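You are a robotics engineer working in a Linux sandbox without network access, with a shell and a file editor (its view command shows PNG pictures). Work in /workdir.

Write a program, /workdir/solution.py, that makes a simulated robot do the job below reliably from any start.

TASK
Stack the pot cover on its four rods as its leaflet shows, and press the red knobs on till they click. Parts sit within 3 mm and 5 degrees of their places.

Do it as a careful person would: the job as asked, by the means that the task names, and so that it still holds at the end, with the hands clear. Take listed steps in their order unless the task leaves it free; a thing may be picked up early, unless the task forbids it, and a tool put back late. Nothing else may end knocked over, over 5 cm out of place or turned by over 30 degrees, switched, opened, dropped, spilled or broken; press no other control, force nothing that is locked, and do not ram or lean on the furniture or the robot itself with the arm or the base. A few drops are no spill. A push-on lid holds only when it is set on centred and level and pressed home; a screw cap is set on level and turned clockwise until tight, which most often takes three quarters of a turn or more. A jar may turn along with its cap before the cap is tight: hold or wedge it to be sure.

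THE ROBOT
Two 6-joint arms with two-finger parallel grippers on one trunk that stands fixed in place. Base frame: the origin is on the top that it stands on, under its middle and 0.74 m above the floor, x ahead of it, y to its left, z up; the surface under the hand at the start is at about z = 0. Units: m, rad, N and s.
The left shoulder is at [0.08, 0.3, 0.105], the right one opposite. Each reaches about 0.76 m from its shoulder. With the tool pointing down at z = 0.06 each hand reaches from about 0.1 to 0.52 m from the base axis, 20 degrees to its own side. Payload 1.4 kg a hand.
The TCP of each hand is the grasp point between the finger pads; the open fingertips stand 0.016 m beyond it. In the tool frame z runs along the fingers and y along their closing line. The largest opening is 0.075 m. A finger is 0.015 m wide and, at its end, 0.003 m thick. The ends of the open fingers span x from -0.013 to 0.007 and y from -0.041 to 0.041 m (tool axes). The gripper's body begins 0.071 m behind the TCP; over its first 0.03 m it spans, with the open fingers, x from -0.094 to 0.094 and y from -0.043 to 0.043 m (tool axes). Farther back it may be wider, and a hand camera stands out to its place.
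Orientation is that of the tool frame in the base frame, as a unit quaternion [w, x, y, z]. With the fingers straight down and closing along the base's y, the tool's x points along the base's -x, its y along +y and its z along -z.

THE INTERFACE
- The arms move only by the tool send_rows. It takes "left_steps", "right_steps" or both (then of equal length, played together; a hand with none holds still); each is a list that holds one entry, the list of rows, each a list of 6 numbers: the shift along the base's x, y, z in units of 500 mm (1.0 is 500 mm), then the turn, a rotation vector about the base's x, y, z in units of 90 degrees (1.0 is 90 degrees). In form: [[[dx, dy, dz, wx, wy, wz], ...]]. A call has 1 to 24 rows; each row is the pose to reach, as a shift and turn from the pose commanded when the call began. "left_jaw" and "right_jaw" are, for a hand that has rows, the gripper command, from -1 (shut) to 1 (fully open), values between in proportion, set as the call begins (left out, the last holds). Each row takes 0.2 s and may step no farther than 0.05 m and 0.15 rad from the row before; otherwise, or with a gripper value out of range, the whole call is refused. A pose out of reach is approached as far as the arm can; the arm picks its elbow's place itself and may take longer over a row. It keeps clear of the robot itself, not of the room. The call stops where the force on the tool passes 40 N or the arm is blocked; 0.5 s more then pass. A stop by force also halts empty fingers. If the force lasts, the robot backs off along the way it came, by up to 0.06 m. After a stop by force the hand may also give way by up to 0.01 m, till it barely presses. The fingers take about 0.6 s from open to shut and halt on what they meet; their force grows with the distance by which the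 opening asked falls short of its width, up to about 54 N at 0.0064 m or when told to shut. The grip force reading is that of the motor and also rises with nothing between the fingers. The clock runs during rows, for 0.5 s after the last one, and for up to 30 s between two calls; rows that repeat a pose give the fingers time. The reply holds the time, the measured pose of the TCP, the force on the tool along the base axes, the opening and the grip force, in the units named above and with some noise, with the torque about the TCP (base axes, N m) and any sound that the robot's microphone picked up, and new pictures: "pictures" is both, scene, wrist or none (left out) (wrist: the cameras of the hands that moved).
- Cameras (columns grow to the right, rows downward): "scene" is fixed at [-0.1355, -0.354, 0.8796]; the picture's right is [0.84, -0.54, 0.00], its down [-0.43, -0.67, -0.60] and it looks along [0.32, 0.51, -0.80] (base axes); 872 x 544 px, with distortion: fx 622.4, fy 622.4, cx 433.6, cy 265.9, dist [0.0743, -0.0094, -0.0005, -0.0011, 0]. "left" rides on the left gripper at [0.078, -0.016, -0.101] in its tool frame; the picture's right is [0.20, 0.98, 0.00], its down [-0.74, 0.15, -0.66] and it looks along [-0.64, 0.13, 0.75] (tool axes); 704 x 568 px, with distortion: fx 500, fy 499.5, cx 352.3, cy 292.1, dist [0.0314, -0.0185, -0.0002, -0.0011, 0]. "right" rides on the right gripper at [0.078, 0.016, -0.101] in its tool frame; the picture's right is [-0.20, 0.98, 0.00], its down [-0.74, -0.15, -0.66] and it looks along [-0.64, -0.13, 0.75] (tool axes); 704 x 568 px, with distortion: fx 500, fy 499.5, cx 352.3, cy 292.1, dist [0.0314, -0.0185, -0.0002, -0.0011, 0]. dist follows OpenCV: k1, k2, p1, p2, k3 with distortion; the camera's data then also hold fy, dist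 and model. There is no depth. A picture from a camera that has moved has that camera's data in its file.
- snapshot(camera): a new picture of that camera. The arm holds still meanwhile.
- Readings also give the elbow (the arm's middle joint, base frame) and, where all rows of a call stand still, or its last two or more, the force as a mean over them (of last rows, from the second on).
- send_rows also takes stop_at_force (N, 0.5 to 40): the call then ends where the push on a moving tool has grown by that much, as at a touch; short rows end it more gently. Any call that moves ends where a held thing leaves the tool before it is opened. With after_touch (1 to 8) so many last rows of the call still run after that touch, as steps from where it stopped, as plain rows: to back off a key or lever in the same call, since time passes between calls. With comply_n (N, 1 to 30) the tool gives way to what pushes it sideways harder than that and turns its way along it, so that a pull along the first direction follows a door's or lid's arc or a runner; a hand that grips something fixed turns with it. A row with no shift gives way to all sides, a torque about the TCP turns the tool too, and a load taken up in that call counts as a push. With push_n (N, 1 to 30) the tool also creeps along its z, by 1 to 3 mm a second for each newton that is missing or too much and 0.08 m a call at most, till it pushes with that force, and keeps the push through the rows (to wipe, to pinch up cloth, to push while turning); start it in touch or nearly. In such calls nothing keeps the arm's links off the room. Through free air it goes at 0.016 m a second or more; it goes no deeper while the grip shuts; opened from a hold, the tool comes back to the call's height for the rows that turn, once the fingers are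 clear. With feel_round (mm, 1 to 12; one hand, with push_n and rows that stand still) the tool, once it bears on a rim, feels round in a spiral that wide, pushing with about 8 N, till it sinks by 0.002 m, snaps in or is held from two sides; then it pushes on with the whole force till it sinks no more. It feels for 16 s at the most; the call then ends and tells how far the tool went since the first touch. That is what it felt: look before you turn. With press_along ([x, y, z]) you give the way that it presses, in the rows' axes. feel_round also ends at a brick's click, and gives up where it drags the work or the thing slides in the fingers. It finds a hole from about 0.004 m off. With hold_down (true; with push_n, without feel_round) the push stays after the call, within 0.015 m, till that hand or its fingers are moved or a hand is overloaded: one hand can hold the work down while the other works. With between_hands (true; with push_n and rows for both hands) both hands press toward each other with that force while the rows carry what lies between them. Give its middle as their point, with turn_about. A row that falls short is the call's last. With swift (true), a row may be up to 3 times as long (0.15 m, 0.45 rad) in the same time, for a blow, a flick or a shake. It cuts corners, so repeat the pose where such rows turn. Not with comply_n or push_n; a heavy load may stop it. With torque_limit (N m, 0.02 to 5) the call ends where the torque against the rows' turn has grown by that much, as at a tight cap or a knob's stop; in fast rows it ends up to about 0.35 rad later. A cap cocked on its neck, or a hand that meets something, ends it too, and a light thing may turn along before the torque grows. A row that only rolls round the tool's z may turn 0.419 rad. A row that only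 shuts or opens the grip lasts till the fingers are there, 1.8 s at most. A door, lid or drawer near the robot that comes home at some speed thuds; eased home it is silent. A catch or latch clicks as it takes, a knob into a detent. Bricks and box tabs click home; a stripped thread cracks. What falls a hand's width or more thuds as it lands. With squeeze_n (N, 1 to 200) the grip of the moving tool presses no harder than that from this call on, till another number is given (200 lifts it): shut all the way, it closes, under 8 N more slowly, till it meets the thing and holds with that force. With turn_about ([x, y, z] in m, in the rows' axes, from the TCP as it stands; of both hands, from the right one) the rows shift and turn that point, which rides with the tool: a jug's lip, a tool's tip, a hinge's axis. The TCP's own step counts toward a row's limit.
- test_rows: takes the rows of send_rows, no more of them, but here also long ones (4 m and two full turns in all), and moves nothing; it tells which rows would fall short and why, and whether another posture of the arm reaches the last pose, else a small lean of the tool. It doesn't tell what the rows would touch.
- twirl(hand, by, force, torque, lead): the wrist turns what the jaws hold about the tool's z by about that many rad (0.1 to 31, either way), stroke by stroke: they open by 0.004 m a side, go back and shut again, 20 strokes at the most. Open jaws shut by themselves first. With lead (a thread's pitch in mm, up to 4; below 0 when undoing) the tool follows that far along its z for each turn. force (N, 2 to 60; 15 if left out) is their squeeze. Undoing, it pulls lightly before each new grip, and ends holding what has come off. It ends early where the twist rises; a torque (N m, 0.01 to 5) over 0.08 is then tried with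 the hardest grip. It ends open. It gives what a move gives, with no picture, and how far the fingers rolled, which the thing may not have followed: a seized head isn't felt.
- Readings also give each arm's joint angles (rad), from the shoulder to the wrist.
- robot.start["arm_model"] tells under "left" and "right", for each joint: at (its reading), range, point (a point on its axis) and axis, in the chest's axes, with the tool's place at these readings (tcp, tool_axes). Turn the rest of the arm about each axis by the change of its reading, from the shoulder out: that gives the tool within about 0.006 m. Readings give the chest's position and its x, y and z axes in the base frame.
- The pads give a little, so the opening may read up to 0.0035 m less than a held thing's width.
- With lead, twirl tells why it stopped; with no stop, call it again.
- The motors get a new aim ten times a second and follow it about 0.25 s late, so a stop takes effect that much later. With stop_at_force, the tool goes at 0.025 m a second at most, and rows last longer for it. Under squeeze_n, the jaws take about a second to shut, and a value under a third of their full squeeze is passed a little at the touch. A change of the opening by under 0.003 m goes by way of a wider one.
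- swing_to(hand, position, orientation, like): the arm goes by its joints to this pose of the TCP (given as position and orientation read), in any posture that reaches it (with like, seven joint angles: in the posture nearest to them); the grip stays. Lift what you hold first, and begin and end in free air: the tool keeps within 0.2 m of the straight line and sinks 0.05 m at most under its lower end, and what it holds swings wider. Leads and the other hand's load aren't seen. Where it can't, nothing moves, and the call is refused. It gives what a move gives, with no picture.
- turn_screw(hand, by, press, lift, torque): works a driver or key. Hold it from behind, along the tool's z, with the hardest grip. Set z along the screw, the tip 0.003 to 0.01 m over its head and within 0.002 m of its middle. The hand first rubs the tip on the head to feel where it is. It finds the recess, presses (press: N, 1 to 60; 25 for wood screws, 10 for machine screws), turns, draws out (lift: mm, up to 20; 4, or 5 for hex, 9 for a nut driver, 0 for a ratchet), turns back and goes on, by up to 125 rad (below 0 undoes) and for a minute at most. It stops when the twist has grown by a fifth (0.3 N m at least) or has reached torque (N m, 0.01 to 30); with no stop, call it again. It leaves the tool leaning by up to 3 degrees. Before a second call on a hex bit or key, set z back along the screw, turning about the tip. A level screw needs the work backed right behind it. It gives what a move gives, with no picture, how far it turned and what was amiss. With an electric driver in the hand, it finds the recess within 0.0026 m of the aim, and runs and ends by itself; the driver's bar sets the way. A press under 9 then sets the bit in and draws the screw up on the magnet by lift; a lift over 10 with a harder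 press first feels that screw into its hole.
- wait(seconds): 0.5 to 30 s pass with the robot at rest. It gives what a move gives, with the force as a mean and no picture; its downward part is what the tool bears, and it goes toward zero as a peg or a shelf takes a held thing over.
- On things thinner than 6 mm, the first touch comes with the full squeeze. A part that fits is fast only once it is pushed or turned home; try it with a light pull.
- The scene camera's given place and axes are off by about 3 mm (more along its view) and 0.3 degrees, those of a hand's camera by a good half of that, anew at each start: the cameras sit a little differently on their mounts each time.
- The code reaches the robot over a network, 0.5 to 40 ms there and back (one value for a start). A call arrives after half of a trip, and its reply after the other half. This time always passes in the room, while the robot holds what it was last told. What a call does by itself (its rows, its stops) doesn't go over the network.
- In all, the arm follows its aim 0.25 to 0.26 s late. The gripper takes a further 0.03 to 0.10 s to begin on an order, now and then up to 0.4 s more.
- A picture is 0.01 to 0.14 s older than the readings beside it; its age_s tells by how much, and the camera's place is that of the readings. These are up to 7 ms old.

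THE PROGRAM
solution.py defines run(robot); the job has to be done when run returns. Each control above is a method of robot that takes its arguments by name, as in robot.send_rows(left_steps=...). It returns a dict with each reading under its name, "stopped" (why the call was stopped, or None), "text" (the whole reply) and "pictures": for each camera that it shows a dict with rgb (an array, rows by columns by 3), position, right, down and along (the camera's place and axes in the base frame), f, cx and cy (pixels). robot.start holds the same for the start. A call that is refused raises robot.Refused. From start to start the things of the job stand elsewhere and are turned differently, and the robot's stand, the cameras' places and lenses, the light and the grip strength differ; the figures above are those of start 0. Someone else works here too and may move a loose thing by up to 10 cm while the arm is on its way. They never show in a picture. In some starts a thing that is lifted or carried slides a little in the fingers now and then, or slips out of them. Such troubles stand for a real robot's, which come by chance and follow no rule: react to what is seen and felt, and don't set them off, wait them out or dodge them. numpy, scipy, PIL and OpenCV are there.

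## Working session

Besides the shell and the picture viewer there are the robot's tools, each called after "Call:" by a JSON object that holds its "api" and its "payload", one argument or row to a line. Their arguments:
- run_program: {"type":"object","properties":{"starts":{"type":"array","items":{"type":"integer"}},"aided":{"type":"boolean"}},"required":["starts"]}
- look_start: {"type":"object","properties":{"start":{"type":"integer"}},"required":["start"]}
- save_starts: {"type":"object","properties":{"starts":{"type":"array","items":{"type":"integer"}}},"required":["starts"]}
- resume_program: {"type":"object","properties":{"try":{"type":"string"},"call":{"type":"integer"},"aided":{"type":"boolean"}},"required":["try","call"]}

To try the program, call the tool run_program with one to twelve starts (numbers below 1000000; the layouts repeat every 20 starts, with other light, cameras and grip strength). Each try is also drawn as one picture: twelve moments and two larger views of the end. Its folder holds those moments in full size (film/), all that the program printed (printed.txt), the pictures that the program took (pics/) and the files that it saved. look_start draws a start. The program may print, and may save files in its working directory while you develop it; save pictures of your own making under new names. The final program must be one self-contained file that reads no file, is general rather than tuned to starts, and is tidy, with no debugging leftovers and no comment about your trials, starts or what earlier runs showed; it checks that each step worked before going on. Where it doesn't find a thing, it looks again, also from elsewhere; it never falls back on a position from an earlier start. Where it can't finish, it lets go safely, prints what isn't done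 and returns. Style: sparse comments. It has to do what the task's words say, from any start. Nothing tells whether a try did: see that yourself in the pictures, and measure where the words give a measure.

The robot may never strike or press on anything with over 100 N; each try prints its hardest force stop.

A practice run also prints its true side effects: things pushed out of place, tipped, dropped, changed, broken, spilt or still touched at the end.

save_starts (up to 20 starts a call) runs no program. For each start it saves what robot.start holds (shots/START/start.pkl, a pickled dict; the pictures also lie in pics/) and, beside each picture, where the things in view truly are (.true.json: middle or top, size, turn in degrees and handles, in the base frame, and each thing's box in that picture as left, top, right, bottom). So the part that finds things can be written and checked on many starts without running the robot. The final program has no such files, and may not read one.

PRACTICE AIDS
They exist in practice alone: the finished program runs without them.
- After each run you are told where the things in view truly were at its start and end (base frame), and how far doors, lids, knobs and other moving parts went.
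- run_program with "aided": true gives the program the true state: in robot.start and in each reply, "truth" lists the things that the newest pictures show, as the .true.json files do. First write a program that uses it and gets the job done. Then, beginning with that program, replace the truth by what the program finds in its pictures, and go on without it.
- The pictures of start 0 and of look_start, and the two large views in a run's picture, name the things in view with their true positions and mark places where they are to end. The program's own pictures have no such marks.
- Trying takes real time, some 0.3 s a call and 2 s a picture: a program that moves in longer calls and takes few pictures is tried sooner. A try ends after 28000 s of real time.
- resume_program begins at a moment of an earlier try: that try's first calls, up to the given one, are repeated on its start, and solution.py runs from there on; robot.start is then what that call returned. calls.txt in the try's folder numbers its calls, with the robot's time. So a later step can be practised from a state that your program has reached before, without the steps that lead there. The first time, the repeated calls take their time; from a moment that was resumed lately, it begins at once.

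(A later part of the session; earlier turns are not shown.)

```bash
cd /workdir && cat src/60_arm.py; cat dev/hooks.py
```

```text
# ---------------------------------------------------------------- an arm

OPEN = 0.075
CLEAR = 0.03
SLIDE_ROOM = 0.02
LINK_RADII = (0.042, 0.040, 0.050, 0.036, 0.040, 0.032, 0.036)


class Trouble(Exception):
    """A step did not go as it should."""


class Arm:
    def __init__(self, robot, name, world):
        self.robot, self.name, self.world = robot, name, world
        self.side = 1 if name == 'left' else -1
        self.chain = Chain(robot.start['arm_model'][name], np.array(robot.start['chest position']))
        self.calibration = Calibration(self.chain)
        self.other = None
        self.held = self.in_hand = self.as_gripped = self.hold_match = None
        self.lost = None
        self.clicked = False
        self.way_out = []
        self.skins = {}
        self.read(robot.start)
        self.command = self.reading
        self.calibration.note_mount(inv(self.reading) @ given_pose(robot.start['pictures'][name]))
        self.rest = np.array([0, -0.35, 1.75, 1.45, 0, 0])

    def read(self, reply):
        self.time = reply['time_s']
        self.reading = self.chain.pose(self.chain.angles(reply[self.name + '_joint angles']))
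        self.reading[:3, 3] = reply[self.name + '_position']
        self.q = self.chain.solve(self.reading)[0]
        self.opening = reply[self.name + '_gripper_width']
        self.force = np.array(reply.get(self.name + '_mean force', reply[self.name + '_force']))  # DBG

    @property
    def pose(self):
        return self.calibration.tool(self.q)

    def bones(self, q):
        """Ends of the links, from the foot to the hand, and of the wrist's motor."""
        joints = self.chain.joints(q)
        frame = about(Z, q[..., 0]) @ about(Y, q[..., 1:4].sum(-1) - np.pi)
        shoulder, elbow, knuckle, wrist = np.moveaxis(joints, -2, 0)
        crook = elbow + 0.05 * np.cross(unit(knuckle - elbow), frame[..., :3, 1])
        palm = wrist - 0.055 * (frame @ about(X, q[..., 4]))[..., :3, 2]
        foot = np.broadcast_to(self.chain.base * [1, 1, 0], shoulder.shape)
        return [(foot, shoulder), (shoulder, elbow), (elbow, crook), (crook, knuckle), (knuckle, wrist),
                (wrist, palm), (wrist, wrist + 0.07 * frame[..., :3, 0])]

    def links(self, q):
        return [beam(a, b, r) for (a, b), r in zip(self.bones(q), LINK_RADII)]

    def at_rest(self):
        hand = Box.spanning([-0.1, -0.07, -0.13], [0.11, 0.07, 0.02], self.chain.pose(self.rest))
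        return self.links(self.rest) + [hand]

    def choose_rest(self):
        """Turns the resting posture as far outward as the walls allow."""
        q = np.array([[self.side * heading, *self.rest[1:]] for heading in np.linspace(0.8, 0, 5)])
        self.rest = q[self.room(q, OPEN, cap=CLEAR).argmax()]

    def solids(self):
        return [box.corners() for box in self.links(self.q)] + list(
            carry(self.pose, hand_solids(self.opening, self.side)))

    def room(self, q, opening, load=None, without=(), cap=0.04):
        """Clearance of the arm and its load at each of the joint readings, the other arm at rest."""
        key = round(opening, 3)
        if key not in self.skins:
            self.skins[key] = skin(hand_solids(key, self.side), 0.013)
        local = self.skins[key]
        margins = np.clip(0.1 * (FINGER[0][0] - local[:, 2]), 0, 0.005)
        if load is not None:
            local, margins = np.vstack([local, load]), np.r_[margins, np.full(len(load), SLIDE_ROOM)]
        hand = carry(self.calibration.tool(q), local)
        bones = self.bones(q)
        counts = (6, 2, 7, 2, 2, 2)
        balls = np.concatenate([np.linspace(a, b, n + 1, axis=1)[:, 1:] for (a, b), n in zip(bones[1:], counts)], 1)
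        boxes = self.world.obstacles(without) + self.other.at_rest()
        own = [distance_to_segment(hand[:, ::4], *bone).min(1) - 0.055 for bone in bones[:2]]
        return np.minimum.reduce([clearance(hand, margins, boxes, cap),
                                  clearance(balls, np.repeat(LINK_RADII[1:], counts) + 0.01, boxes, cap)] + own)

    def load(self):
        return None if self.held is None else carry(self.in_hand, self.held.skin)

    def rows(self, poses):
        return [(gap(self.command, np.array(poses)) / ([0.5] * 3 + [np.pi / 2] * 3)).tolist()]

    def send(self, poses, opening=None, **options):
        """Plays the poses, given as the motors read them."""
        if opening is not None:
            options[self.name + '_jaw'] = float(np.clip(2 * opening / OPEN - 1, -1, 1))
        try:
            reply = self.robot.send_rows(**{self.name + '_steps': self.rows(poses)}, **options)
        except self.robot.Refused as refusal:
            raise Trouble(f'a move was refused: {refusal}') from refusal
        self.read(reply)
        self.other.read(reply)
        self.clicked |= any(word in str(reply.get('heard')) for word in ('snap', 'click'))
        self.command = self.reading if reply['stopped'] else poses[-1]
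        if self.held is not None and self.opening < 0.02:
            name, self.held, self.lost = self.held.name, None, self.pose[:3, 3]
            raise Trouble(f'the {name} has left the fingers')
        return reply

    def follow(self, poses, opening=None):
        """Plays poses through free air. If the arm does not get there, it backs off the way it came."""
        way, fault = np.array([self.command, *poses]), None
        for within in (0.005, 0.008):
            for chunk in np.array_split(poses, -(-len(poses) // 24)):
                fault = fault or self.send(chunk, opening)['stopped']
            miss = gap(way[-1], self.reading)
            if not fault and np.linalg.norm(miss[:3]) < within and np.linalg.norm(miss[3:]) < 7 * within:
                self.command = nudged(self.command, 0.15 * miss)
                return
            trace('  short', mm(miss))  # DBG
            self.command = self.reading
            poses = self.straight(way[-1])
        reached = np.linalg.norm(gap(self.reading, way) * [1, 1, 1, 0.2, 0.2, 0.2], axis=1).argmin()
        self.send(self.straight(way[max(reached - 2, 0)]))
        raise Trouble(f'the {self.name} arm {fault or "fell short"}')

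    def spaced(self, corners, steps):
        """Joint readings along a path, in steps of one length or of one for each stretch."""
        fine = np.vstack([np.linspace(a, b, 25) for a, b in zip(corners, corners[1:])])
        poses = self.chain.pose(fine)
        d = gap(poses[:-1], poses[1:])
        lengths = np.maximum(np.linalg.norm(d[:, :3], axis=1), np.linalg.norm(d[:, 3:], axis=1) / 3)
        rows = np.r_[0, np.cumsum(lengths / np.broadcast_to(steps, len(corners) - 1).repeat(25)[1:])]
        marks = np.linspace(0, rows[-1], int(rows[-1]) + 2)[1:]
        return np.array([np.interp(marks, rows, column) for column in fine.T]).T

    def way_clear(self, q, opening):
        """Joint readings that climb from a tight place into the open."""
        way, room = [q], self.room(q[None], opening, self.load())[0]
        while room < CLEAR and len(way) < 15:
            across = about(Z, way[-1][0])[:3, 1]
            steps = np.array([[*0.012 * unit([x, y, z]), *pitch * across] for x, y, z, pitch
                              in itertools.product((0, -1, 1), (0, -1, 1), (2, 0.4), (0, -0.04, 0.04))])
            options, slack = self.chain.solve(nudged(self.chain.pose(way[-1]), steps))
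            rooms = self.room(options, opening, self.load())
            best = (rooms + 0.4 * steps[:, 2] - 0.07 * np.abs(steps[:, 3:] @ across) + np.minimum(slack, 0.04)).argmax()
            if slack[best] < 0 or rooms[best] < min(room, 0.004):
                break
            way.append(options[best])
            room = rooms[best]
        return way

    def crossing(self, start, goal, opening, detours):
        """The shortest path found that keeps clear, or the clearest one, and by how much it keeps clear."""
        ends = self.room(np.array([start, goal]), opening, self.load())
        random = np.random.default_rng(0)
        paths = [[start, goal]]
        for k in range(detours):
            spread = np.array([0.3, 0.25, 0.25, 0.3, 0.3, 0.5]) * random.uniform(0.1, 1.2)
            lift = np.array([0, -0.35, -0.15, -0.1, 0, 0]) * random.uniform(0.1, 1.5)
            vias = [start + f * (goal - start) + lift + spread * random.normal(size=6)
                    for f in ((0.5,), (0.15, 0.85), (0.0, 1.0))[k % 3]]
            paths.append([start, *np.clip(vias, self.chain.limits[0] + 0.1, self.chain.limits[1] - 0.1), goal])
        best = (None, -np.inf)
        for path in sorted(paths, key=lambda p: np.linalg.norm(np.diff(p, axis=0), axis=1).sum()):
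            q = self.spaced(path, 0.02)
            solved, slack = self.chain.solve(self.chain.pose(q))
            if np.abs(solved - q).max() > 1e-3 or (slack[2:] < 0).any():
                continue
            gone = np.arange(1, len(q) + 1)
            need = np.minimum(CLEAR, np.minimum(ends[0] + 0.003 * gone, ends[1] + 0.003 * gone[::-1])) - 0.005
            spare = (self.room(q, opening, self.load()) - need).min()
            if spare > best[1]:
                best = (path, spare)
            if spare >= 0:
                break
        return best

    def route(self, goal, opening=None):
        """Poses that lead to the joint readings, the more slowly the less room there is."""
        start = np.clip(self.chain.solve(self.command)[0], *self.chain.limits)
        opening = max(self.opening, opening or 0)
        path, spare = self.crossing(start, goal, opening, 0)
        if spare < 0:
            out, back = self.way_clear(start, opening), self.way_clear(goal, opening)
            path, spare = self.crossing(out[-1], back[-1], opening, 120)
            if spare < -0.012:
                raise Trouble(f'no clear way for the {self.name} arm')
            path = out[:-1] + path + back[-2::-1]
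        q = np.vstack([start, self.spaced(path, 0.012)])
        room = self.room(q, opening, self.load())
        if room.min() < min(room[0], room[-1], 0.006) - 0.003:
            raise Trouble(f'no clear way for the {self.name} arm')
        return self.chain.pose(self.spaced(q, np.clip(room[1:] + 0.008, 0.014, 0.042)))

    def travel(self, goal, opening=None):
        self.other.park()
        self.follow(self.route(goal, opening), opening)

    def go(self, true, opening=None):
        self.travel(self.calibration.solve(true)[0], opening)

    def go_near(self, true):
        self.travel(self.way_clear(self.calibration.solve(true)[0], self.opening)[-1])

    def park(self):
        if np.abs(self.rest - self.q).max() > 0.05:
            self.follow(self.route(self.rest))

    def straight(self, *aims, step=0.02):
        poses = []
        for start, aim in zip((self.command,) + aims, aims):
            d = gap(start, aim)
            count = int(max(np.linalg.norm(d[:3]), np.linalg.norm(d[3:]) / 3) / step) + 1
            poses += [nudged(start, d * k / count) for k in range(1, count + 1)]
        return np.array(poses)

    def aim(self, true):
        return self.chain.pose(self.calibration.solve(true)[0])

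    def glide(self, *way, step=0.02):
        self.follow(self.straight(*map(self.aim, way), step=step))

    def settle(self, true, within):
        """Leads the command on until friction lets the tool reach the pose."""
        for _ in range(4):
            miss = gap(self.reading, self.aim(true))
            trace('  settle', mm(miss))  # DBG
            if np.linalg.norm(miss[:2]) < within and np.abs(miss[2:] * [0.3, 0.04, 0.04, 0.07]).max() < within:
                return
            self.send(self.straight(nudged(self.command, miss)))

    def ease(self, way, force, tries=3):
        """Moves slowly along poses. False if a push of that force halts the tool short of the last."""
        for _ in range(tries):
            before = self.reading
            aims = [nudged(self.command, gap(self.reading, self.aim(true))) for true in way]
            reply = self.send(self.straight(*aims, step=0.01), stop_at_force=force)
            trace('  ease', mm(gap(self.pose, way[-1])), self.force)  # DBG
            if apart(self.pose, way[-1]) < (0.002 if reply['stopped'] else 0.004):
                return True
            if apart(before, self.reading) < 0.002:
                break
        return False

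    def grip(self, opening):
        self.send([self.command], opening)

    def hold(self, part, in_hand):
        self.held, self.in_hand, self.as_gripped, self.hold_match = part, in_hand, in_hand, np.inf

    def release(self, opening):
        self.held = None
        self.grip(opening)

    def withdraw(self):
        """Leaves a tight place by the way that led there."""
        way = [pose for pose in self.way_out if pose[2, 3] > self.pose[2, 3] + 0.003]
        if way:
            self.glide(*way, step=0.014)
        self.way_out = []

    def recover(self):
        for _ in range(3):
            try:
                if self.held is not None:
                    self.send([self.command])
                self.withdraw()
                return
            except Trouble as trouble:
                print(f'Trouble: {trouble}.')
        self.way_out = []

    def in_the_way(self, camera):
        """The solids of the robot and its load that a camera on this hand, at this pose, may have before it."""
        tool = camera @ inv(self.calibration.mount())
        boxes = self.links(self.q)[:2] + ([Box(tool @ self.in_hand, self.held.half)] if self.held else [])
        return (self.other.solids() + list(carry(tool, hand_solids(self.opening, self.side)[:-2]))
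                + [box.corners() for box in boxes])

    def picture(self):
        picture = self.send([self.command], pictures='wrist')['pictures'][self.name]
        given = given_pose(picture)
        self.calibration.note_mount(inv(self.reading) @ given)
        pose, cov = self.calibration.expect(given)
        return View(picture, pose, cov, self.in_the_way(pose))

    def look(self):
        """A view from the hand. It checks the hold and, where it shows the floor, improves the calibration."""
        view = self.picture()
        pose = view.pose  # DBG
        if self.held is not None:
            view.robot.pop()
            self.check_hold(view)
            view.robot = self.in_the_way(view.pose)
        seen = locate_camera(view, self.world.floor, view.cov, [box.corners() for box in self.world.parts()])
        if seen is not None:
            before = self.calibration.mount()
            self.calibration.learn(view.given, *seen)
            if self.held is not None:
                self.in_hand = self.calibration.mount() @ inv(before) @ self.in_hand
            view.robot, view.cov = self.in_the_way(view.pose), self.calibration.expect(view.given)[1]
        balance(view, self.world)
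        trace('  look', len(Rec.now.views), self.name, seen is not None, round(getattr(view, 'match', 0), 2), mm(gap(pose, view.pose)))  # DBG
        keep_view(view, self.world, self.name, self)  # DBG
        return view

    def check_hold(self, view):
        """Measures how the part lies in the fingers."""
        tool = view.pose @ inv(self.calibration.mount())
        fit = fit_held(view, self.held, tool, self.in_hand, self.hold_match)
        trace('  in hand', fit.match, fit.share, mm(gap(self.in_hand, inv(tool) @ fit.pose)))  # DBG
        if fit.match < 0.45:
            return
        self.in_hand, self.hold_match = inv(tool) @ fit.pose, max(fit.match, 0.68)
        if self.held.is_knob:
            # A knob's size tells its distance poorly, so the grip is trusted unless the knob visibly moved.
            ray = unit(gap(self.calibration.mount(), self.in_hand)[:3])
            back = gap(self.in_hand, self.as_gripped)[:3]
            doubt = max(0.001, 0.6 * np.linalg.norm(np.cross(back, ray)))
            self.in_hand = shift(ray * (back @ ray) / (1 + (doubt / 0.002) ** 2)) @ self.in_hand

    def viewpoints(self, target, distances, bearing=(0, -0.27, 1)):
        """Joint readings from which the camera sees the target past the fingers, and its poses."""
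        bearing = unit(bearing)
        aside = about(unit(np.cross(bearing, Z)), angle_between(bearing, Z))
        ways = [(slant, azimuth) for slant in range(0, 49, 12) for azimuth in range(0, 360, 30 if slant else 360)]
        rays = np.array([about(Z, a * DEG) @ about(Y, s * DEG) @ about(Z, -a * DEG) @ DOWN for s, a in ways])
        frames = (rays[:, None] @ about(Z, np.arange(0, 360, 15) * DEG)).reshape(-1, 4, 4)
        cameras = np.concatenate([shift(target) @ frames @ shift(-d * Z) @ aside for d in distances])
        q, slack = self.calibration.solve(cameras @ inv(self.calibration.mount()), 0)
        usable = (slack > 0.12) & (np.abs(q[:, 4]) < 0.9)
        return q[usable], cameras[usable]

    def effort(self, q, start=None):
        return np.abs((q - (self.q if start is None else start)) * [1.3, 1, 1, 1, 1, 0.8]).max(-1)

    def first_clear(self, q, cost, need=0.03):
        order = np.argsort(cost)
        for batch in np.array_split(order, len(order) // 30 + 1):
            if len(batch):
                clear = batch[self.room(q[batch], OPEN, self.load()) >= need]
                if len(clear):
                    return clear[0]
        return None
import pickle, time, traceback
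np.set_printoptions(precision=4,suppress=True,linewidth=200)
LIMIT=6000
class Rec:
    """Development wrapper: logs every call."""
    now=None
    def __init__(s, robot):
        s.r=robot; s.start=robot.start; s.Refused=robot.Refused; s.log=[]; s.t0=time.time(); s.wait=0
        s.lines=[]; s.views=[]; s.t=0; Rec.now=s; s.npic=0
    def __getattr__(s,name):
        def call(**kw):
            if time.time()-s.t0>LIMIT or s.t>900: raise RuntimeError('watchdog')
            t=time.time(); r=getattr(s.r,name)(**kw); s.wait+=time.time()-t
            s.t=r.get('time_s',s.t); s.last=r
            s.log.append((name,kw,{**r,'pictures':{c:{k:v for k,v in p.items() if k!='rgb'} for c,p in r['pictures'].items()}},time.time()-t))
            for l in r.get('text','').split('\n'):
                if 'leant' in l or 'out of reach' in l: trace('   NOTE:',l)
            if r.get('stopped'): trace('   stopped:',r['stopped'])
            for k in r:
                if ('sound' in k or 'heard' in k) and r[k]: trace('   sound:',k,r[k])
            return r
        return call
    def save(s,extra=None):
        pickle.dump((s.start,s.log,s.views),open('log.pkl','wb'))
        open('trace.txt','w').write('\n'.join(s.lines)+'\n')
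        print('real',round(time.time()-s.t0),'waiting',round(s.wait),'sim',round(s.t),'calls',len(s.log),'views',len(s.views))
VERBOSE=[False]
def trace(*a):
    s=Rec.now
    if s and time.time()-s.t0>LIMIT+60: raise RuntimeError('watchdog')
    line=(f'[{len(s.log)} t={s.t:.0f}] ' if s else '')+' '.join(str(round(x,4)) if isinstance(x,float) else str(x) for x in a)
    if s: s.lines.append(line)
    if VERBOSE[0]: print(line)
def mm(d): return (np.asarray(d)*1000).round(1)
def brief(p): return f'{p.kind} {mm(p.pose[:3,3])} yaw {np.arctan2(p.pose[1,0],p.pose[0,0])/DEG:.0f} tilt {p.tilt()/DEG:.0f} m {p.match:.2f} s {p.sharpness:.2f}'
def keep_view(view,world,name,arm=None):
    s=Rec.now
    if s is None: return
    s.views.append(dict(call=len(s.log),cam=name,pose=view.pose,cov=view.cov,robot=np.array(view.robot),floor=world.floor,
        loose=[(p.kind,p.pose) for p in world.loose],stacked=[(p.kind,p.pose) for p in world.stacked],
        held=None if arm is None or arm.held is None else (arm.held.kind,arm.in_hand),
        mount=None if arm is None else arm.calibration.mount(),opening=None if arm is None else arm.opening))
if 'run' in globals():
    _run=run
    def run(robot):
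        robot=Rec(robot)
        try: _run(robot)
        except Exception: print(traceback.format_exc()[-1500:])
        finally: robot.save()
```

```bash
cd /workdir && grep -v "    found\|settle\|at grasp\|look .* True\|look .* False\|gripped\|in hand\|ease\|pre-grasp" runs/011_start37/trace.txt | cut -c1-170 | head -90; nproc; free -g | head -2
```

```text
[1 t=0] floor [ 0.3164 -0.1486  0.    ] [262]
[25 t=70] search [0.45 0.15 0.03]
[28 t=79] plan ('right', 'yellow [ 417.8 -500.4   27.1] yaw 78 tilt 0 m 0.79 s 0.74', 'seat', 'lean', 24, array([-0.3,  0. , 13.2]), 0.9, array([ 252.6, -148.9,   42.8]))
[31 t=88] plan ('right', 'yellow [ 417.1 -503.2   27.2] yaw 78 tilt 0 m 0.74 s 1.40', 'seat', 'lean', 24, array([-0.3,  0. , 13.2]), 0.2, array([ 252.6, -148.9,   42.8]))
[50 t=123]   on rods 0.8709 0.2961 1.0 [-0.1 -0.1  1.1  8.9 -6.9  2.3]
[50 t=123] plan ('left', 'yellow [461.1 134.8  27.1] yaw 100 tilt 0 m 0.91 s 1.03', 'relay', 'lean', 19, array([-1.1,  0. , 13.5]), 1.6, array([250.,  60.,  27.]))
[53 t=132] plan ('left', 'yellow [461.9 135.6  27.1] yaw 100 tilt 0 m 0.88 s 1.77', 'relay', 'lean', 19, array([-1.1,  0. , 13.5]), 0.9, array([250.,  60.,  27.]))
[60 t=144]    stopped: stopped in row 8 (left hand): the held thing left the tool; the commanded pose is now the measured one
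[60 t=144] TROUBLE the yellow slat has left the fingers
[62 t=148] search [0.33 0.18 0.03]
[64 t=154] plan ('right', 'yellow [436.2 109.2  26.9] yaw 94 tilt 0 m 0.78 s 0.45', 'seat', 'lean', 31, array([ 0.6,  0. , 12.7]), 2.8, array([ 380.6, -148.6,   42.8]))
[67 t=165] plan ('right', 'yellow [437.2 106.9  26.9] yaw 94 tilt 0 m 0.66 s 1.35', 'seat', 'lean', 31, array([ 0.6,  0. , 12.7]), 2.2, array([ 380.6, -148.6,   42.8]))
[84 t=201]   on rods 0.8417 0.2222 1.0 [-0.  -0.1  0.8 11.5 -4.3 -0.5]
[84 t=201] plan ('right', 'blue [ 397.2 -308.7   26.9] yaw 1 tilt 0 m 0.56 s 1.03', 'seat', 'lean', 14, array([-4.,  0.,  5.]), -0.3, array([ 316.7, -212.8,   72.8]))
[86 t=205] plan ('right', 'blue [ 396.9 -310.3   26.8] yaw -0 tilt 0 m 0.74 s 1.92', 'seat', 'lean', 14, array([-4.,  0.,  5.]), -0.4, array([ 316.7, -212.8,   72.8]))
[104 t=231]   on rods 0.6158 0.4118 1.0 [ 0.   0.   0.8 -2.3 -1.8  3.3]
[104 t=231] plan ('left', 'blue [336.5 182.5  27.1] yaw 156 tilt 0 m 0.87 s 1.48', 'seat', 'lean', 31, array([-4.,  0.,  5.]), 1.5, array([316.4, -84.8,  72.8]))
[107 t=236] plan ('left', 'blue [333.5 183.3  27. ] yaw 156 tilt 0 m 0.86 s 1.80', 'seat', 'lean', 31, array([-4.,  0.,  5.]), 0.8, array([316.4, -84.8,  72.8]))
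[124 t=268]   on rods 0.7457 0.2829 1.0 [ 0.2  0.6  1.  -6.1 -7.   2.7]
[124 t=268] plan ('left', 'white [395.8  10.1  27.1] yaw 2 tilt 0 m 0.73 s 0.73', 'seat', 'lean', 40, array([-4.,  0.,  5.]), 0.4, array([ 252.6, -148.9,  102.8]))
[126 t=271] plan ('left', 'white [395.9  11.3  27.1] yaw -0 tilt 0 m 0.96 s 1.88', 'seat', 'lean', 40, array([-4.,  0.,  5.]), 0.2, array([ 252.6, -148.9,  102.8]))
[146 t=310]   on rods 0.8829 0.2771 0.9991825 [ 0.5  0.1  1.1  3.2 -1.3  1.3]
[146 t=310] plan ('right', 'white [ 173.6 -467.5   22.7] yaw 59 tilt 8 m 0.85 s 0.72', 'seat', 'lean', 19, array([-4.,  0.,  5.]), 0.8, array([ 380.6, -148.6,  102.8]))
[149 t=318] plan ('right', 'white [ 174.3 -465.8   22.7] yaw 59 tilt 9 m 0.76 s 1.75', 'seat', 'lean', 19, array([-4.,  0.,  5.]), 0.1, array([ 380.6, -148.6,  102.8]))
[168 t=348]   on rods 0.8933 0.3775 1.0 [-0.3 -0.1  1.4 -0.7 -0.6  1.6]
[168 t=348] plan ('right', 'red [167.3  92.8  13.6] yaw -0 tilt 0 m 0.91 s 0.94', 'seat', 'lean', 20, array([-3.4,  0. ,  5.7]), 0.3, array([252.4, -84.9, 131.3]))
[170 t=355] plan ('right', 'red [169.3  88.5  13.5] yaw -0 tilt 0 m 0.61 s 2.36', 'seat', 'lean', 20, array([-3.4,  0. ,  5.7]), 0.6, array([252.4, -84.9, 131.3]))
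[188 t=379]    sound: heard snap
[192 t=383]   on rods 0.8243 1.0 1.0 [-0.1 -0.6  1.9  7.1 -3.   0.1]
[192 t=383] plan ('right', 'red [ 289.5 -485.    25.4] yaw -0 tilt 0 m 0.76 s 1.99', 'seat', 'lean', 20, array([-3.4,  0. ,  5.7]), 0.4, array([380.4, -84.6, 131.3]))
[194 t=389]   forget red [ 289.5 -485.    25.4] yaw -0 tilt 0 m 0.76 s 0.50
[194 t=389] TROUBLE the knob is not where it was seen
[194 t=389] plan ('right', 'red [ 371.3 -473.6   25.6] yaw -0 tilt 0 m 0.76 s 1.83', 'seat', 'lean', 20, array([-3.4,  0. ,  5.7]), 0.4, array([380.4, -84.6, 131.3]))
[196 t=394] plan ('right', 'red [ 371.  -474.6   25.7] yaw 0 tilt 0 m 0.76 s 2.25', 'seat', 'lean', 20, array([-3.4,  0. ,  5.7]), 0.4, array([380.4, -84.6, 131.3]))
[210 t=414]    sound: heard snap
[213 t=417]   on rods 0.7831 1.0 1.0 [ 0.2 -0.4  1.5  3.  -7.3  0. ]
[213 t=417] plan ('right', 'red [128.  -31.5  13.6] yaw -0 tilt 0 m 0.69 s 0.51', 'seat', 'lean', 20, array([-3.4,  0. ,  8.7]), 0.6, array([ 380.7, -212.6,  131.3]))
[215 t=422] plan ('right', 'red [131.3 -32.7  12.8] yaw 144 tilt 101 m 0.68 s 2.33', 'relay', 'lean', 90, array([-6. ,  0. , 12.5]), 9.4, array([160.,   0.,  13.]))
[229 t=455] plan ('right', 'red [ 186.6 -334.    13.3] yaw 0 tilt 0 m 0.78 s 0.94', 'relay', 'lean', 0, array([-2.,  0., 17.]), 3.8, array([ 280. , -330. ,   25.5]))
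[232 t=466] plan ('right', 'red [ 185.9 -333.5   13.5] yaw 0 tilt 0 m 0.73 s 2.30', 'relay', 'lean', 0, array([-2.,  0., 17.]), 3.8, array([ 280. , -330. ,   25.5]))
[242 t=482]    stopped: stopped in row 3 (right hand): the force on the tool changed by as much as was asked; the commanded pose now lies on the row's line, as far along 
[243 t=483]    stopped: stopped in row 1 (right hand): the force on the tool changed by as much as was asked; the commanded pose now lies on the row's line, as far along 
[245 t=485] plan ('right', 'red [ 280.  -330.    25.5] yaw -120 tilt 0 m 0.73 s 0.40', 'seat', 'lean', 20, array([-3.4,  0. ,  8.7]), 0.5, array([ 380.7, -212.6,  131.3])
[247 t=490] plan ('right', 'red [ 278.8 -328.6   25.6] yaw 0 tilt 0 m 0.76 s 2.43', 'seat', 'lean', 20, array([-3.4,  0. ,  8.7]), 0.5, array([ 380.7, -212.6,  131.3]))
[261 t=508]    sound: heard snap
[264 t=510]   on rods 0.5816 1.0 1.0 [ 0.5 -0.5  0.7  2.9 -5.7  0. ]
[264 t=510] plan ('right', 'red [160.   0.  13.] yaw 132 tilt 90 m 0.68 s 0.40', 'relay', 'lean', 90, array([-6. ,  0. ,  9.5]), 7.3, array([160.,   0.,  13.]))
[267 t=518] plan ('right', 'red [161.6  -4.5  12.8] yaw 8 tilt 91 m 0.71 s 2.26', 'relay', 'lean', 90, array([-6. ,  0. ,  9.5]), 7.4, array([160.,   0.,  13.]))
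[279 t=534] plan ('right', 'red [160.   0.  13.] yaw 132 tilt 90 m 0.71 s 0.40', 'relay', 'lean', 90, array([-6. ,  0. ,  9.5]), 7.3, array([160.,   0.,  13.]))
[281 t=536] plan ('right', 'red [160.6  -1.6  12.8] yaw 1 tilt 90 m 0.75 s 2.25', 'relay', 'lean', 90, array([-6. ,  0. ,  9.5]), 7.3, array([160.,   0.,  13.]))
[293 t=552] plan ('right', 'red [160.   0.  13.] yaw 132 tilt 90 m 0.75 s 0.40', 'relay', 'lean', 90, array([-6. ,  0. ,  9.5]), 7.3, array([160.,   0.,  13.]))
[295 t=554] plan ('right', 'red [160.3  -2.   12.8] yaw 3 tilt 90 m 0.75 s 2.25', 'relay', 'lean', 90, array([-6. ,  0. ,  9.5]), 7.3, array([160.,   0.,  13.]))
[307 t=570] plan ('right', 'red [160.   0.  13.] yaw 132 tilt 90 m 0.75 s 0.40', 'relay', 'lean', 90, array([-6. ,  0. ,  9.5]), 7.3, array([160.,   0.,  13.]))
[309 t=572] plan ('right', 'red [160.5  -1.2  12.9] yaw -4 tilt 91 m 0.72 s 2.26', 'relay', 'lean', 90, array([-6. ,  0. ,  9.5]), 7.4, array([160.,   0.,  13.]))
[321 t=588] plan ('right', 'red [160.   0.  13.] yaw 132 tilt 90 m 0.72 s 0.40', 'relay', 'lean', 90, array([-6. ,  0. ,  9.5]), 7.3, array([160.,   0.,  13.]))
[323 t=590] plan ('right', 'red [157.2  -1.4  13.1] yaw -1 tilt 102 m 0.73 s 2.24', 'relay', 'lean', 110, array([-5.8,  0. , 10.9]), 7.4, array([160.,  60.,  13.]))
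[335 t=607] plan ('left', 'red [160.  60.  13.] yaw 104 tilt 90 m 0.73 s 0.40', 'relay', 'lean', -50, array([1.1, 0. , 6.9]), 2.9, array([250. ,  60. ,  27.6]))
[339 t=619] plan ('left', 'red [164.5  58.1  13.1] yaw -30 tilt 96 m 0.72 s 2.16', 'relay', 'lean', -50, array([1.1, 0. , 6.9]), 2.5, array([250. ,  60. ,  27.6]))
[351 t=640] plan ('right', 'red [250.   60.   25.5] yaw -150 tilt 0 m 0.72 s 0.40', 'seat', 'lean', 20, array([-3.4,  0. ,  8.7]), 1.3, array([ 252.7, -212.9,  131.3]))
[355 t=653] plan ('right', 'red [246.4  55.7  25.4] yaw 0 tilt 0 m 0.83 s 2.48', 'seat', 'lean', 20, array([-3.4,  0. ,  8.7]), 0.4, array([ 252.7, -212.9,  131.3]))
[370 t=673]    sound: heard snap
[373 t=677]   on rods 0.706 1.0 1.0 [ 0.2 -0.3  1.1  0.7 -6.3 -0. ]
2
               total        used        free      shared  buff/cache   available
Mem:               3           0           2           0           0           3
```

```bash
cd /workdir && cat src/70_plan.py
```

```text
# ---------------------------------------------------------------- choosing grips

APPROACH = 0.045
HOVER = 0.005
STAND_OFF = 0.018
OPENINGS = (0.054, 0.039)
RELEASE = 0.040


class Grips:
    """The ways to hold a kind of part: tool poses in the part's frame, and their costs."""

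    def __init__(self, is_knob):
        if is_knob:
            leans = np.arange(-120, 121, 10) * DEG
            self.lean, rise = np.array(list(itertools.product(leans, (0, 0.003, 0.0115)))).T
            pinch, pad = -0.004 * Z, np.array([-0.002, 0, 0.0095]) + rise[:, None] * Z
            self.cost = 1.5 * np.minimum((self.lean - 10 * DEG) ** 2, 1) + (rise / 0.005) ** 2
            self.seats = (np.abs(self.lean - 10 * DEG) < 45 * DEG) & (rise < 0.005)
            self.spins = about(Z, np.arange(0, 360, 15) * DEG)
        else:
            leans = np.array([-20, -10, 0, 8, 14, 19, 24, 31, 40]) * DEG
            offsets = (0, -0.015, 0.015, -0.04, 0.04)
            self.lean, offset, rise = np.array(list(itertools.product(leans, offsets, (0, 0.009)))).T
            pinch, pad = np.c_[offset, 0 * offset, rise], np.array([-0.004, 0, 0.005])
            self.cost = 2 * (self.lean - 19 * DEG) ** 2 + 40 * np.abs(offset) + 35 * rise
            self.seats = np.abs(offset) < 0.02
            self.spins = about(Z, [0, np.pi])
        self.poses = shift(pinch) @ about(Y, -self.lean) @ DOWN @ shift(-pad)


GRIPS = {is_knob: Grips(is_knob) for is_knob in (False, True)}


@dataclasses.dataclass
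class Move:
    """Take the part with the tool at a pose, where it lies in the hand so, and bring it to the goal."""
    cost: float
    arm: Arm
    part: Part
    in_hand: np.ndarray
    tool: np.ndarray = None
    opening: float = None
    goal: np.ndarray = None
    seat: Part = None


def raised(tool, height):
    """The tool moved up in the plane of its fingers."""
    y = tool[..., :3, 1]
    return shift(height * unit(Z - y * y[..., 2:])) @ tool


def way_up(tool):
    return [raised(tool, height) for height in (0, 0.012, 0.028, APPROACH)]


def way_off_rods(goal, half_height, tilt):
    """Poses of a part from its seat to the stand-off over the rods. It may tilt as it leaves their tips."""
    tips = ROD_TOP + half_height - goal[..., 2:3, 3]
    foot = shift(-half_height * Z)
    low = [shift(share * np.maximum(tips - 0.02, 0) * Z) @ goal for share in (0, 0.3, 1)]
    return low + [shift((tips + height) * Z) @ goal @ foot @ about(X, share * tilt) @ inv(foot)
                  for height, share in ((HOVER, 0.65), (STAND_OFF, 1))]


def reach_cost(arm, stages, passes=1, spare=1):
    """Cost of the postures at the first and last tool poses; infinite out of reach."""
    cost = 0
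    for tools in (stages[0], stages[-1]):
        q, slack = arm.calibration.solve(tools, passes)
        usable = (slack > 0.01 + 0.04 * spare) & (tools[..., 2, 2] < -0.35)
        cost = cost + np.where(usable, 2.5 * np.maximum(0.25 - slack, 0) + 0.3 * q[..., 4] ** 2
                               + 0.3 * np.maximum(q[..., 1] - 0.3, 0), np.inf)
    return cost


def access_cost(arm, stages, opening, without=(), spare=1):
    """As reach_cost, but also infinite where the arm would touch something at one of the stages."""
    cost = reach_cost(arm, stages, spare=spare)
    for k, tools in enumerate(stages):
        live = np.isfinite(cost)
        if live.any():
            q, slack = arm.calibration.solve(tools[live])
            room = arm.room(q, opening, without=without, cap=0.013)
            tight = 25 * (0.013 - room) if k else 150 * np.maximum(0.004 - room, 0)
            cost[live] += np.where((room > 0.004 * spare - 0.003) & (slack > 0.02 * spare), tight, np.inf)
    return cost


def pick_options(arm, part):
    """For each grip, the best move that takes the part by it, with no goal yet."""
    grips = GRIPS[part.is_knob]
    frame, holes_up = face_up(part)
    if part.is_knob:
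        frames = frame @ about(Z, np.arctan2(frame[2, 1], frame[2, 0])) @ grips.spins
        extra = 3 * np.abs(frames[:, 2, 1])
    else:
        roll = np.arctan2(frame[2, 1], frame[2, 2])
        rolls = np.array([0, -0.5, -1]) * roll if abs(roll) > 0.1 else np.array([0, -0.2, 0.2])
        frames = ((frame @ about(X, rolls))[:, None] @ grips.spins).reshape(-1, 4, 4)
        extra = 4 * np.abs(rolls).repeat(2)
    tools = frames[:, None] @ grips.poses
    cost = np.array([access_cost(arm, way_up(tools), opening, [part]) + extra[:, None] + 0.4 * k
                     for k, opening in enumerate(OPENINGS)])
    for name, tool in part.failures:
        if name == arm.name:
            cost += 3 * np.exp(-np.sum(gap(tool, tools)[..., 3:] ** 2, -1) / 0.3)
    in_hand = inv(grips.poses) @ about(X, 0 if holes_up else np.pi / 2)
    wide, which = np.divmod(cost.reshape(-1, len(in_hand)).argmin(0), len(frames))
    return [Move(cost[w, f, g], arm, part, in_hand[g], tools[f, g], OPENINGS[w])
            for g, (w, f) in enumerate(zip(wide, which))]


def threading_cost(arm, seat, goals, grips, spare=1):
    """The least cost of bringing a part down on the rods by these grips, and its tilt at their tips."""
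    tilts = np.array([0] if seat.is_knob else [0, -0.08, 0.08, -0.16, 0.16])
    cost = np.array([access_cost(arm, [pose @ grips for pose in way_off_rods(goals, seat.half[2], tilt)],
                                 RELEASE, spare=spare) + 3 * abs(tilt) for tilt in tilts])
    return cost.min(0), tilts[cost.argmin(0)]


def seat_options(arm, seats):
    """For each grip: the least cost of bringing a part to a seat, with the goal and the seat."""
    grips = GRIPS[seats[0].is_knob]
    goals = np.concatenate([seat.pose @ grips.spins for seat in seats])
    cost = np.full((len(goals), len(grips.poses)), np.inf)
    cost[:, grips.seats] = threading_cost(arm, seats[0], goals[:, None], grips.poses[grips.seats])[0]
    if not seats[0].is_knob:
        hole = carry(inv(grips.poses @ arm.calibration.mount()), [[-ROD_SPAN, 0, SLAT_HALF[2]]])[:, 0]
        cost += 0.5 * (hole[:, 1] < -0.55 * hole[:, 2])  # The camera should see the near hole.
    best = cost.argmin(0)
    return 1.5 * (cost.min(0) + grips.cost), goals[best], [seats[k // len(grips.spins)] for k in best]


def free_spots(world, part, spare):
    """Level poses for the part that have room round them."""
    xy = np.array(list(itertools.product(np.arange(0.13, 0.5, 0.03), np.arange(-0.54, 0.55, 0.03))))
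    xy = xy[world.board().distance(np.c_[xy, 0 * xy[:, 0]]) < 0.12]
    spots = shift(np.c_[xy, world.ground(xy) + part.half[2]])
    spots = (spots[:, None] @ about(Z, np.arange(0, 180, 180 if part.is_knob else 15) * DEG)).reshape(-1, 4, 4)
    axis = np.linspace(-1, 1, 9)[:, None] * (part.half[0] - part.half[1]) * X
    rim = Box(np.eye(4), [0.02 + spare] * 3 if part.is_knob else [0.045, 0.014 + spare, 0]).corners()
    level = np.ptp(world.ground(carry(spots, rim)), axis=1) == 0
    level &= world.ground(carry(spots, 1.4 * axis)).max(1) < spots[:, 2, 3] - 0.01
    stack = Box(world.floor, [FLOOR_HALF + 0.02 * part.is_knob] * 3)
    boxes = world.MAST + [world.leaflet(), stack] + world.parts([part])
    room = np.min([box.distance(carry(spots, axis)).min(1) for box in boxes], 0)
    return spots[level & (room > 0.04 + spare)]


def resting_ways(part, upright):
    """Poses, from a spot, in which the hand may let go of the part, and their costs.

    A slat on its side is rolled past its tipping point. A lying knob is stood up as far as the
    hand can tilt, or else laid with its dome toward the robot, from where it can be stood up.
    """
    if upright:
        angles, cost = np.zeros(1), np.zeros(1)
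    elif part.is_knob:
        angles = np.array([0, -10, 10, -20, 20, -30, 30]) * DEG
        cost = 8 * angles ** 2
    else:
        angles, cost = np.array([28, 34, 146, 152, -28, -34, -146, -152]) * DEG, np.tile([0, 0.6, 0.6, 0], 2)
    spins = about(Z, np.arange(0, 360, 30 if part.is_knob else 180) * DEG)
    ways = (spins[:, None] @ about(Y if part.is_knob else X, angles)).reshape(-1, 4, 4)
    cost = np.tile(cost, len(spins))
    if part.is_knob and not upright:
        lying = about(Z, [-0.5, 0, 0.5])[:, None] @ about(Y, -np.pi / 2) @ about(Z, [0, np.pi])
        ways, cost = np.r_[ways, lying.reshape(-1, 4, 4)], np.r_[cost, np.full(6, 6)]
    lift = -carry(ways, part.skin)[..., 2].min(1) - part.half[2]
    return shift(lift[:, None] * Z) @ ways, cost


def relay(world, holds, seatings, upright):
    """The best of the holds, with a goal on the table from which the part can be taken to a seat."""
    part = holds[0].part
    grips = GRIPS[part.is_knob]
    spots = free_spots(world, part, 0.0 if upright else 0.015)
    spots = spots[apart(spots, part.pose) > (0.04 if upright else -1)]
    onward = []
    for arm, (cost, _, _) in seatings.items():
        for g in np.argsort(cost)[:3]:
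            if np.isfinite(cost[g]):
                tools = spots[:, None] @ grips.spins @ grips.poses[g]
                onward.append((arm, tools, reach_cost(arm, way_up(tools), 0).min(1) + cost[g]))
    detour = 12 + 10 * apart(spots, world.floor) * (1 if seatings else -0.3)
    value = np.minimum.reduce([detour] + [cost for _, _, cost in onward])
    best = None
    for hold in holds:
        arm, grip = hold.arm, inv(hold.in_hand)
        ways, way_cost = resting_ways(part, upright)
        hand = carry(ways @ grip, hand_solids(0.03, arm.side).reshape(-1, 3))
        above_table = hand[..., 2].min(1) > -part.half[2]
        goals = spots[:, None] @ ways[above_table]
        if not goals.size:
            continue
        fixed = hold.cost + way_cost[above_table] + (value + apart(spots, part.pose))[:, None]
        bound = fixed + reach_cost(arm, way_up(goals @ grip), 0)
        order = np.argsort(bound, axis=None)[:min(np.isfinite(bound).sum(), 1500)]
        for batch in np.array_split(order, len(order) // 60 + 1):
            index = np.unravel_index(batch, bound.shape)
            if not len(batch) or (best and bound[index][0] > best.cost - 0.3):
                break
            total = fixed[index] + access_cost(arm, way_up(goals[index] @ grip), 0.033, [part])
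            for k in np.argsort(total)[:4]:
                if total[k] < (best.cost if best else np.inf):
                    s = index[0][k]
                    if not any(np.isfinite(access_cost(a, way_up(t[s]), OPENINGS[0], [part])).any()
                               for a, t, _ in onward):
                        total[k] += detour[s] - value[s]
                    if not best or total[k] < best.cost:
                        best = dataclasses.replace(hold, cost=total[k], goal=goals[index][k])
    return best


def plan_relay(world, picks, seatings):
    """As relay, from each arm's options to pick a part: the best grip for each lean."""
    part = picks[0][0].part
    grips = GRIPS[part.is_knob]
    upright = part.tilt() < 0.6
    holds = []
    for options in picks:
        cost = np.array([move.cost for move in options]) + 0.6 * grips.cost
        chosen = [g for lean in np.unique(grips.lean)
                  for g in np.argsort(np.where(grips.lean == lean, cost, np.inf))[:2]]
        chosen = sorted({g for g in chosen if np.isfinite(cost[g])}, key=lambda g: cost[g])
        holds += [dataclasses.replace(options[g], cost=cost[g]) for g in chosen[:8 if upright else 30]]
    return relay(world, sorted(holds, key=lambda move: move.cost), seatings, upright) if holds else None


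def plan_move(world, arms, parts, seats, busy=None):
    """The best next move for one of the parts: to a seat if possible, else to a better place."""
    seatings = {arm: seat_options(arm, seats) for arm in arms}
    if not any(np.isfinite(cost).any() for cost, _, _ in seatings.values()):
        return None
    picks = {part: [pick_options(arm, part) for arm in arms] for part in parts}
    for move in (move for part in parts for options in picks[part] for move in options):
        move.cost += 0.7 * (move.arm is not busy) - move.part.match
    moves = [dataclasses.replace(move, cost=move.cost + cost, goal=goal, seat=seat)
             for part in parts if part.tilt() < 0.6 for arm, options in zip(arms, picks[part])
             for move, cost, goal, seat in zip(options, *seatings[arm]) if np.isfinite(move.cost + cost)]
    if moves:
        return min(moves, key=lambda move: move.cost)
    relays = (plan_relay(world, picks[part], seatings)
              for part in sorted(parts, key=lambda p: len(p.failures) - p.match))
    return next(filter(None, relays), None)


def plan_rescue(world, arms, kind):
    """A move that fetches a later part from a place where the growing stack would shut it in."""
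    for part in world.loose:
        below = LAYERS[LAYERS.index(kind):LAYERS.index(part.kind)]
        if not below or len(part.failures) > 1 or world.cover()[0].distance(part.pose[:3, 3]) > 0.058:
            continue
        stacked = world.stacked
        world.stacked = stacked + [seat for layer in below for seat in world.free_seats(layer)]
        later = min(move.cost + cost for arm in arms
                    for move, cost in zip(pick_options(arm, part), GRIPS[part.is_knob].cost))
        world.stacked = stacked
        if later > 4:
            seatings = {arm: seat_options(arm, world.free_seats(part.kind)) for arm in arms}
            move = plan_relay(world, [pick_options(arm, part) for arm in arms], seatings)
            trace('rescue', brief(part), later, move and move.cost)  # DBG
            if move:
                return move
    return None


def plan_clearing(world, arms, wanted):
    """A move that takes away a loose part which lies close to one of the wanted parts or seats."""
    def distance(part):
        return min(other.box().distance(carry(part.pose, part.skin)).min() for other in wanted if other is not part)

    relays = (plan_relay(world, [pick_options(arm, part) for arm in arms], {})
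              for part in sorted(world.loose, key=distance) if distance(part) < 0.03)
    return next(filter(None, relays), None)
```

```bash
cd /workdir/dev && cat d.py tdet.py tmiss.py | head -120; ls ../runs/011_start45/pics | head -20; grep -n "white\|search" ../runs/011_start45/trace.txt | cut -c1-140 | head -70
```

```text
"""Dataset helpers."""
from u import *
from lib import *
import lib
def load(run):
    d=glob.glob(f'/workdir/runs/{run}*')[0]
    st,log,views=pickle.load(open(d+'/log.pkl','rb'))
    for cam in ('left','right','scene'):
        F=sorted(glob.glob(f'{d}/pics/*_{cam}.png'))[1:];P=[l[2]['pictures'][cam] for l in log if cam in l[2]['pictures']]
        for f,p in zip(F,P):
            if 'rgb' not in p: p['rgb']=cv2.imread(f)[...,::-1].copy()
    return st,log,views
def mkview(log,v):
    reply=log[v['call']-1][2]
    view=View(reply['pictures'][v['cam']],v['pose'],v['cov'],list(v['robot']));view.truth=reply.get('truth')
    W=World();W.floor=v['floor'];W.loose=[Part(k,p) for k,p in v['loose']];W.stacked=[Part(k,p) for k,p in v['stacked']]
    balance(view,W)
    return view,W
def draw(im,v,part,c=(0,255,0),solids=()):
    e,_=edges_in_view(v,part.outline,part.pose,solids)
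    for u in v.project(e[:,:3]): cv2.circle(im,tuple((u*4).round().astype(int)),4,c,-1,cv2.LINE_AA,2)
def img(v,label=None):
    im=v.image.astype(np.uint8).copy()
    if label is not None: cv2.putText(im,str(label),(8,30),0,1,(255,0,255),2)
    return im
if __name__=='__main__':
    st,log,views=load(sys.argv[1]);ims=[]
    for i in eval(sys.argv[2]):
        v,W=mkview(log,views[i]);im=img(v,i)
        if views[i]['held']: v.robot.pop();draw(im,v,Part(views[i]['held'][0],v.pose@inv(views[i]['mount'])@views[i]['held'][1]))
        ims.append(im)
    montage(ims,int(sys.argv[3]),'/tmp/m.png',float(sys.argv[4]))
"""Detection on recorded views against the truth."""
from d import *
import time
def true_parts(truth,W,off):
    out=[]
    for t in truth:
        k='red' if t['name']=='post knob' else t['name'].split()[0]
        if k not in LAYERS: continue
        T=shift(np.array(t['centre'])+off)@about(Z,t['yaw']*DEG)
        p=Part(k,T);p.t=t['tilt'];out.append(p)
    return out
def judge(v,W,tp,tag,skip=None):
    t0=time.time();parts=find_parts(v,W);dt=time.time()-t0
    out=[];used=set();n=[0,0,0,0]
    for p in parts:
        d,i=min([(apart(p.pose,t.pose),i) for i,t in enumerate(tp) if t.kind==p.kind]+[(9,0)])
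        if d>0.03: out.append(f'FALSE {brief(p)} {np.round(p.info,2)}');n[1]+=1;continue
        used.add(i);n[0]+=1
        if d>0.004/min(p.sharpness,1) or (abs(p.tilt()/DEG-tp[i].t)>8 and (p.sharpness>1.2 or not p.is_knob)): out.append(f"OFF {brief(p)} d={mm(p.pose[:3,3]-tp[i].pose[:3,3])} true tilt {tp[i].t} {np.round(p.info,2)}");n[2]+=1
    for i,t in enumerate(tp):
        if i in used or t.pose[2,3]>.04: continue
        sh=v.shows(carry(t.pose,t.skin),W.screens(W.loose)+[o.box().corners() for o in tp if o is not t]).mean()
        if sh>.85: out.append(f'MISS {t.kind} {mm(t.pose[:3,3])} tilt {t.t} share {sh:.2f} px {v.scale(t.pose[:3,3])/1000:.1f}');n[3]+=1
    for o in out: print(tag,o)
    return np.r_[n,dt],parts
def floor_off(st,log,W):
    for r in [st]+[l[2] for l in log]:
        for t in r.get('truth') or []:
            if t['name']=='pot cover floor': return np.r_[W.floor[:2,3]-t['centre'][:2],0]
class R: pass
def scene(s):
    r=R();r.start=st=pickle.load(open(f'/workdir/shots/{s}/start.pkl','rb'))
    tr=json.load(open(f'/workdir/shots/{s}/pics/000_scene.true.json'))['things']
    W=World();A=[Arm(r,n,W) for n in('left','right')]
    v=View(st['pictures']['scene'],None,SCENE_DOUBT,A[0].solids()+A[1].solids());v.ev,F=find_floor(v);W.floor=F
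    locate_camera(v,F,10*v.cov);balance(v,W)
    return v,W,true_parts(tr,W,floor_off({'truth':tr},[],W))
if __name__=='__main__':
  for run in sys.argv[1:]:
    tot=0
    if run=='shots':
        for s in range(20): tot=tot+judge(*scene(s),s)[0]
    else:
        st,log,views=load(run)
        for i,d in enumerate(views):
            v,W=mkview(log,d)
            if d['held'] or not v.truth: continue
            tot=tot+judge(v,W,true_parts(v.truth,W,floor_off(st,log,W)),f'{run}/{i}')[0]
    print(run,'found,false,off,miss,time',tot)
"""tmiss.py run views kind: shows every slat candidate that was fitted."""
from d import *
st,log,views=load(sys.argv[1]);ims=[];kind=sys.argv[3]
for i in eval(sys.argv[2]):
    v,W=mkview(log,views[i]);im=img(v,i);P=[];old=lib.grounded
    def g(view,world,part):
        raw=part.pose.copy();P.append((part,raw));return old(view,world,part)
    lib.grounded=g;found=find_parts(v,W,[kind]);lib.grounded=old
    if kind!='red': print(i,'guesses',[mm(g[:3,3]) for g in slat_guesses(v,W,kind)])
    for p,raw in P:
        if p.kind==kind: print('  ',p in found,brief(p),np.round(p.info,2),mm(raw[:3,3]));draw(im,v,Part(kind,raw),(0,255,0) if p in found else (255,0,0))
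    ims.append(im)
montage(ims,3,'/tmp/m.png',.8)
000_left.json
000_left.png
000_right.json
000_right.png
000_scene.json
000_scene.png
001_scene.json
001_scene.png
004_scene.json
004_scene.png
007_left.json
007_left.png
011_left.json
011_left.png
014_left.json
014_left.png
018_left.json
018_left.png
022_right.json
022_right.png
5:[4 t=5]     found white [158.8  72.2  14. ] yaw 93 tilt 90 m 0.80 s 0.58 new
31:[20 t=56]     found white [159.3  71.9  14.1] yaw 93 tilt 90 m 0.81 s 0.94 [ 0.4 -0.3  0. ]
40:[25 t=73] search [0.48 0.24 0.03]
43:[28 t=82] search [ 0.18 -0.36  0.03]
47:[30 t=87] search [0.21 0.27 0.03]
50:[33 t=98] search [0.36 0.3  0.03]
135:[107 t=244] search [ 0.15 -0.33  0.03]
165:[131 t=290] plan ('right', 'white [159.3  71.9  14.1] yaw 93 tilt 90 m 0.81 s 0.94', 'relay', 'lean', 8, array([-2.7,  0. , 13.9]), 0.7,
167:[133 t=296]     found white [159.3  72.3  13.8] yaw 93 tilt 90 m 0.88 s 1.86 [-0.   0.4 -0.3]
169:[133 t=296] plan ('right', 'white [159.3  72.3  13.8] yaw 93 tilt 90 m 0.88 s 1.86', 'relay', 'lean', 8, array([-2.7,  0. , 13.9]), 0.6,
180:[145 t=318] plan ('left', 'white [310. 210.  27.] yaw 150 tilt 0 m 0.88 s 0.40', 'seat', 'lean', 31, array([-4.,  0.,  5.]), 0.5, array(
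182:[149 t=330]     found white [307.  193.2  26.8] yaw 153 tilt 0 m 0.93 s 1.79 [ -3.  -16.8  -0.2]
183:[149 t=330] plan ('left', 'white [307.  193.2  26.8] yaw 153 tilt 0 m 0.93 s 1.79', 'seat', 'lean', 31, array([-4.,  0.,  5.]), -0.2, ar
207:[170 t=360] search [ 0.12 -0.42  0.03]
208:[170 t=360] search [ 0.15 -0.51  0.03]
210:[172 t=366] search [0.39 0.12 0.03]
213:[175 t=374] search [ 0.09 -0.3   0.03]
215:[177 t=380] TROUBLE no white slat was found
219:[179 t=386] search [0.15 0.33 0.03]
221:[181 t=393] search [ 0.24 -0.51  0.03]
224:[184 t=400] search [0.48 0.21 0.03]
226:[187 t=410] search [ 0.3  -0.21  0.03]
228:[190 t=419] TROUBLE no white slat was found
232:[192 t=423] search [ 0.12 -0.39  0.03]
234:[194 t=429] search [0.15 0.21 0.03]
237:[197 t=439] search [0.3  0.24 0.03]
240:[199 t=442] search [ 0.3  -0.57  0.03]
243:[201 t=448] TROUBLE no white slat was found
247:[203 t=453] search [ 0.09 -0.27  0.03]
250:[205 t=460] search [ 0.09 -0.06  0.03]
252:[207 t=463] search [ 0.48 -0.06  0.03]
256:[210 t=470] search [ 0.33 -0.45  0.03]
259:[212 t=474] TROUBLE no white slat was found
263:[214 t=478] search [ 0.12 -0.45  0.03]
264:[214 t=478] search [0.48 0.12 0.03]
267:[216 t=483] search [ 0.51 -0.18  0.03]
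270:[218 t=487] search [0.15 0.33 0.03]
272:[220 t=492] TROUBLE no white slat was found
276:[222 t=498] search [ 0.06 -0.36  0.03]
277:[222 t=498] search [0.42 0.24 0.03]
280:[224 t=504] search [ 0.15 -0.33  0.03]
282:[227 t=515] search [0.09 0.   0.03]
285:[230 t=523] TROUBLE no white slat was found
289:[232 t=528] search [ 0.06 -0.45  0.03]
290:[232 t=528] search [0.18 0.36 0.03]
292:[234 t=534] search [ 0.33 -0.45  0.03]
294:[236 t=541]     found white [ 454.5 -447.9   26.9] yaw 31 tilt 0 m 0.87 s 0.39 new
296:[236 t=541] plan ('right', 'white [ 454.5 -447.9   26.9] yaw 31 tilt 0 m 0.87 s 0.39', 'seat', 'lean', 24, array([-4.,  0.,  5.]), 0.7, 
298:[238 t=548]     found white [ 453.4 -447.1   27. ] yaw 29 tilt 0 m 0.94 s 1.88 [-1.1  0.8  0.1]
299:[238 t=548] plan ('right', 'white [ 453.4 -447.1   27. ] yaw 29 tilt 0 m 0.94 s 1.88', 'seat', 'lean', 24, array([-4.,  0.,  5.]), -0.1,
```

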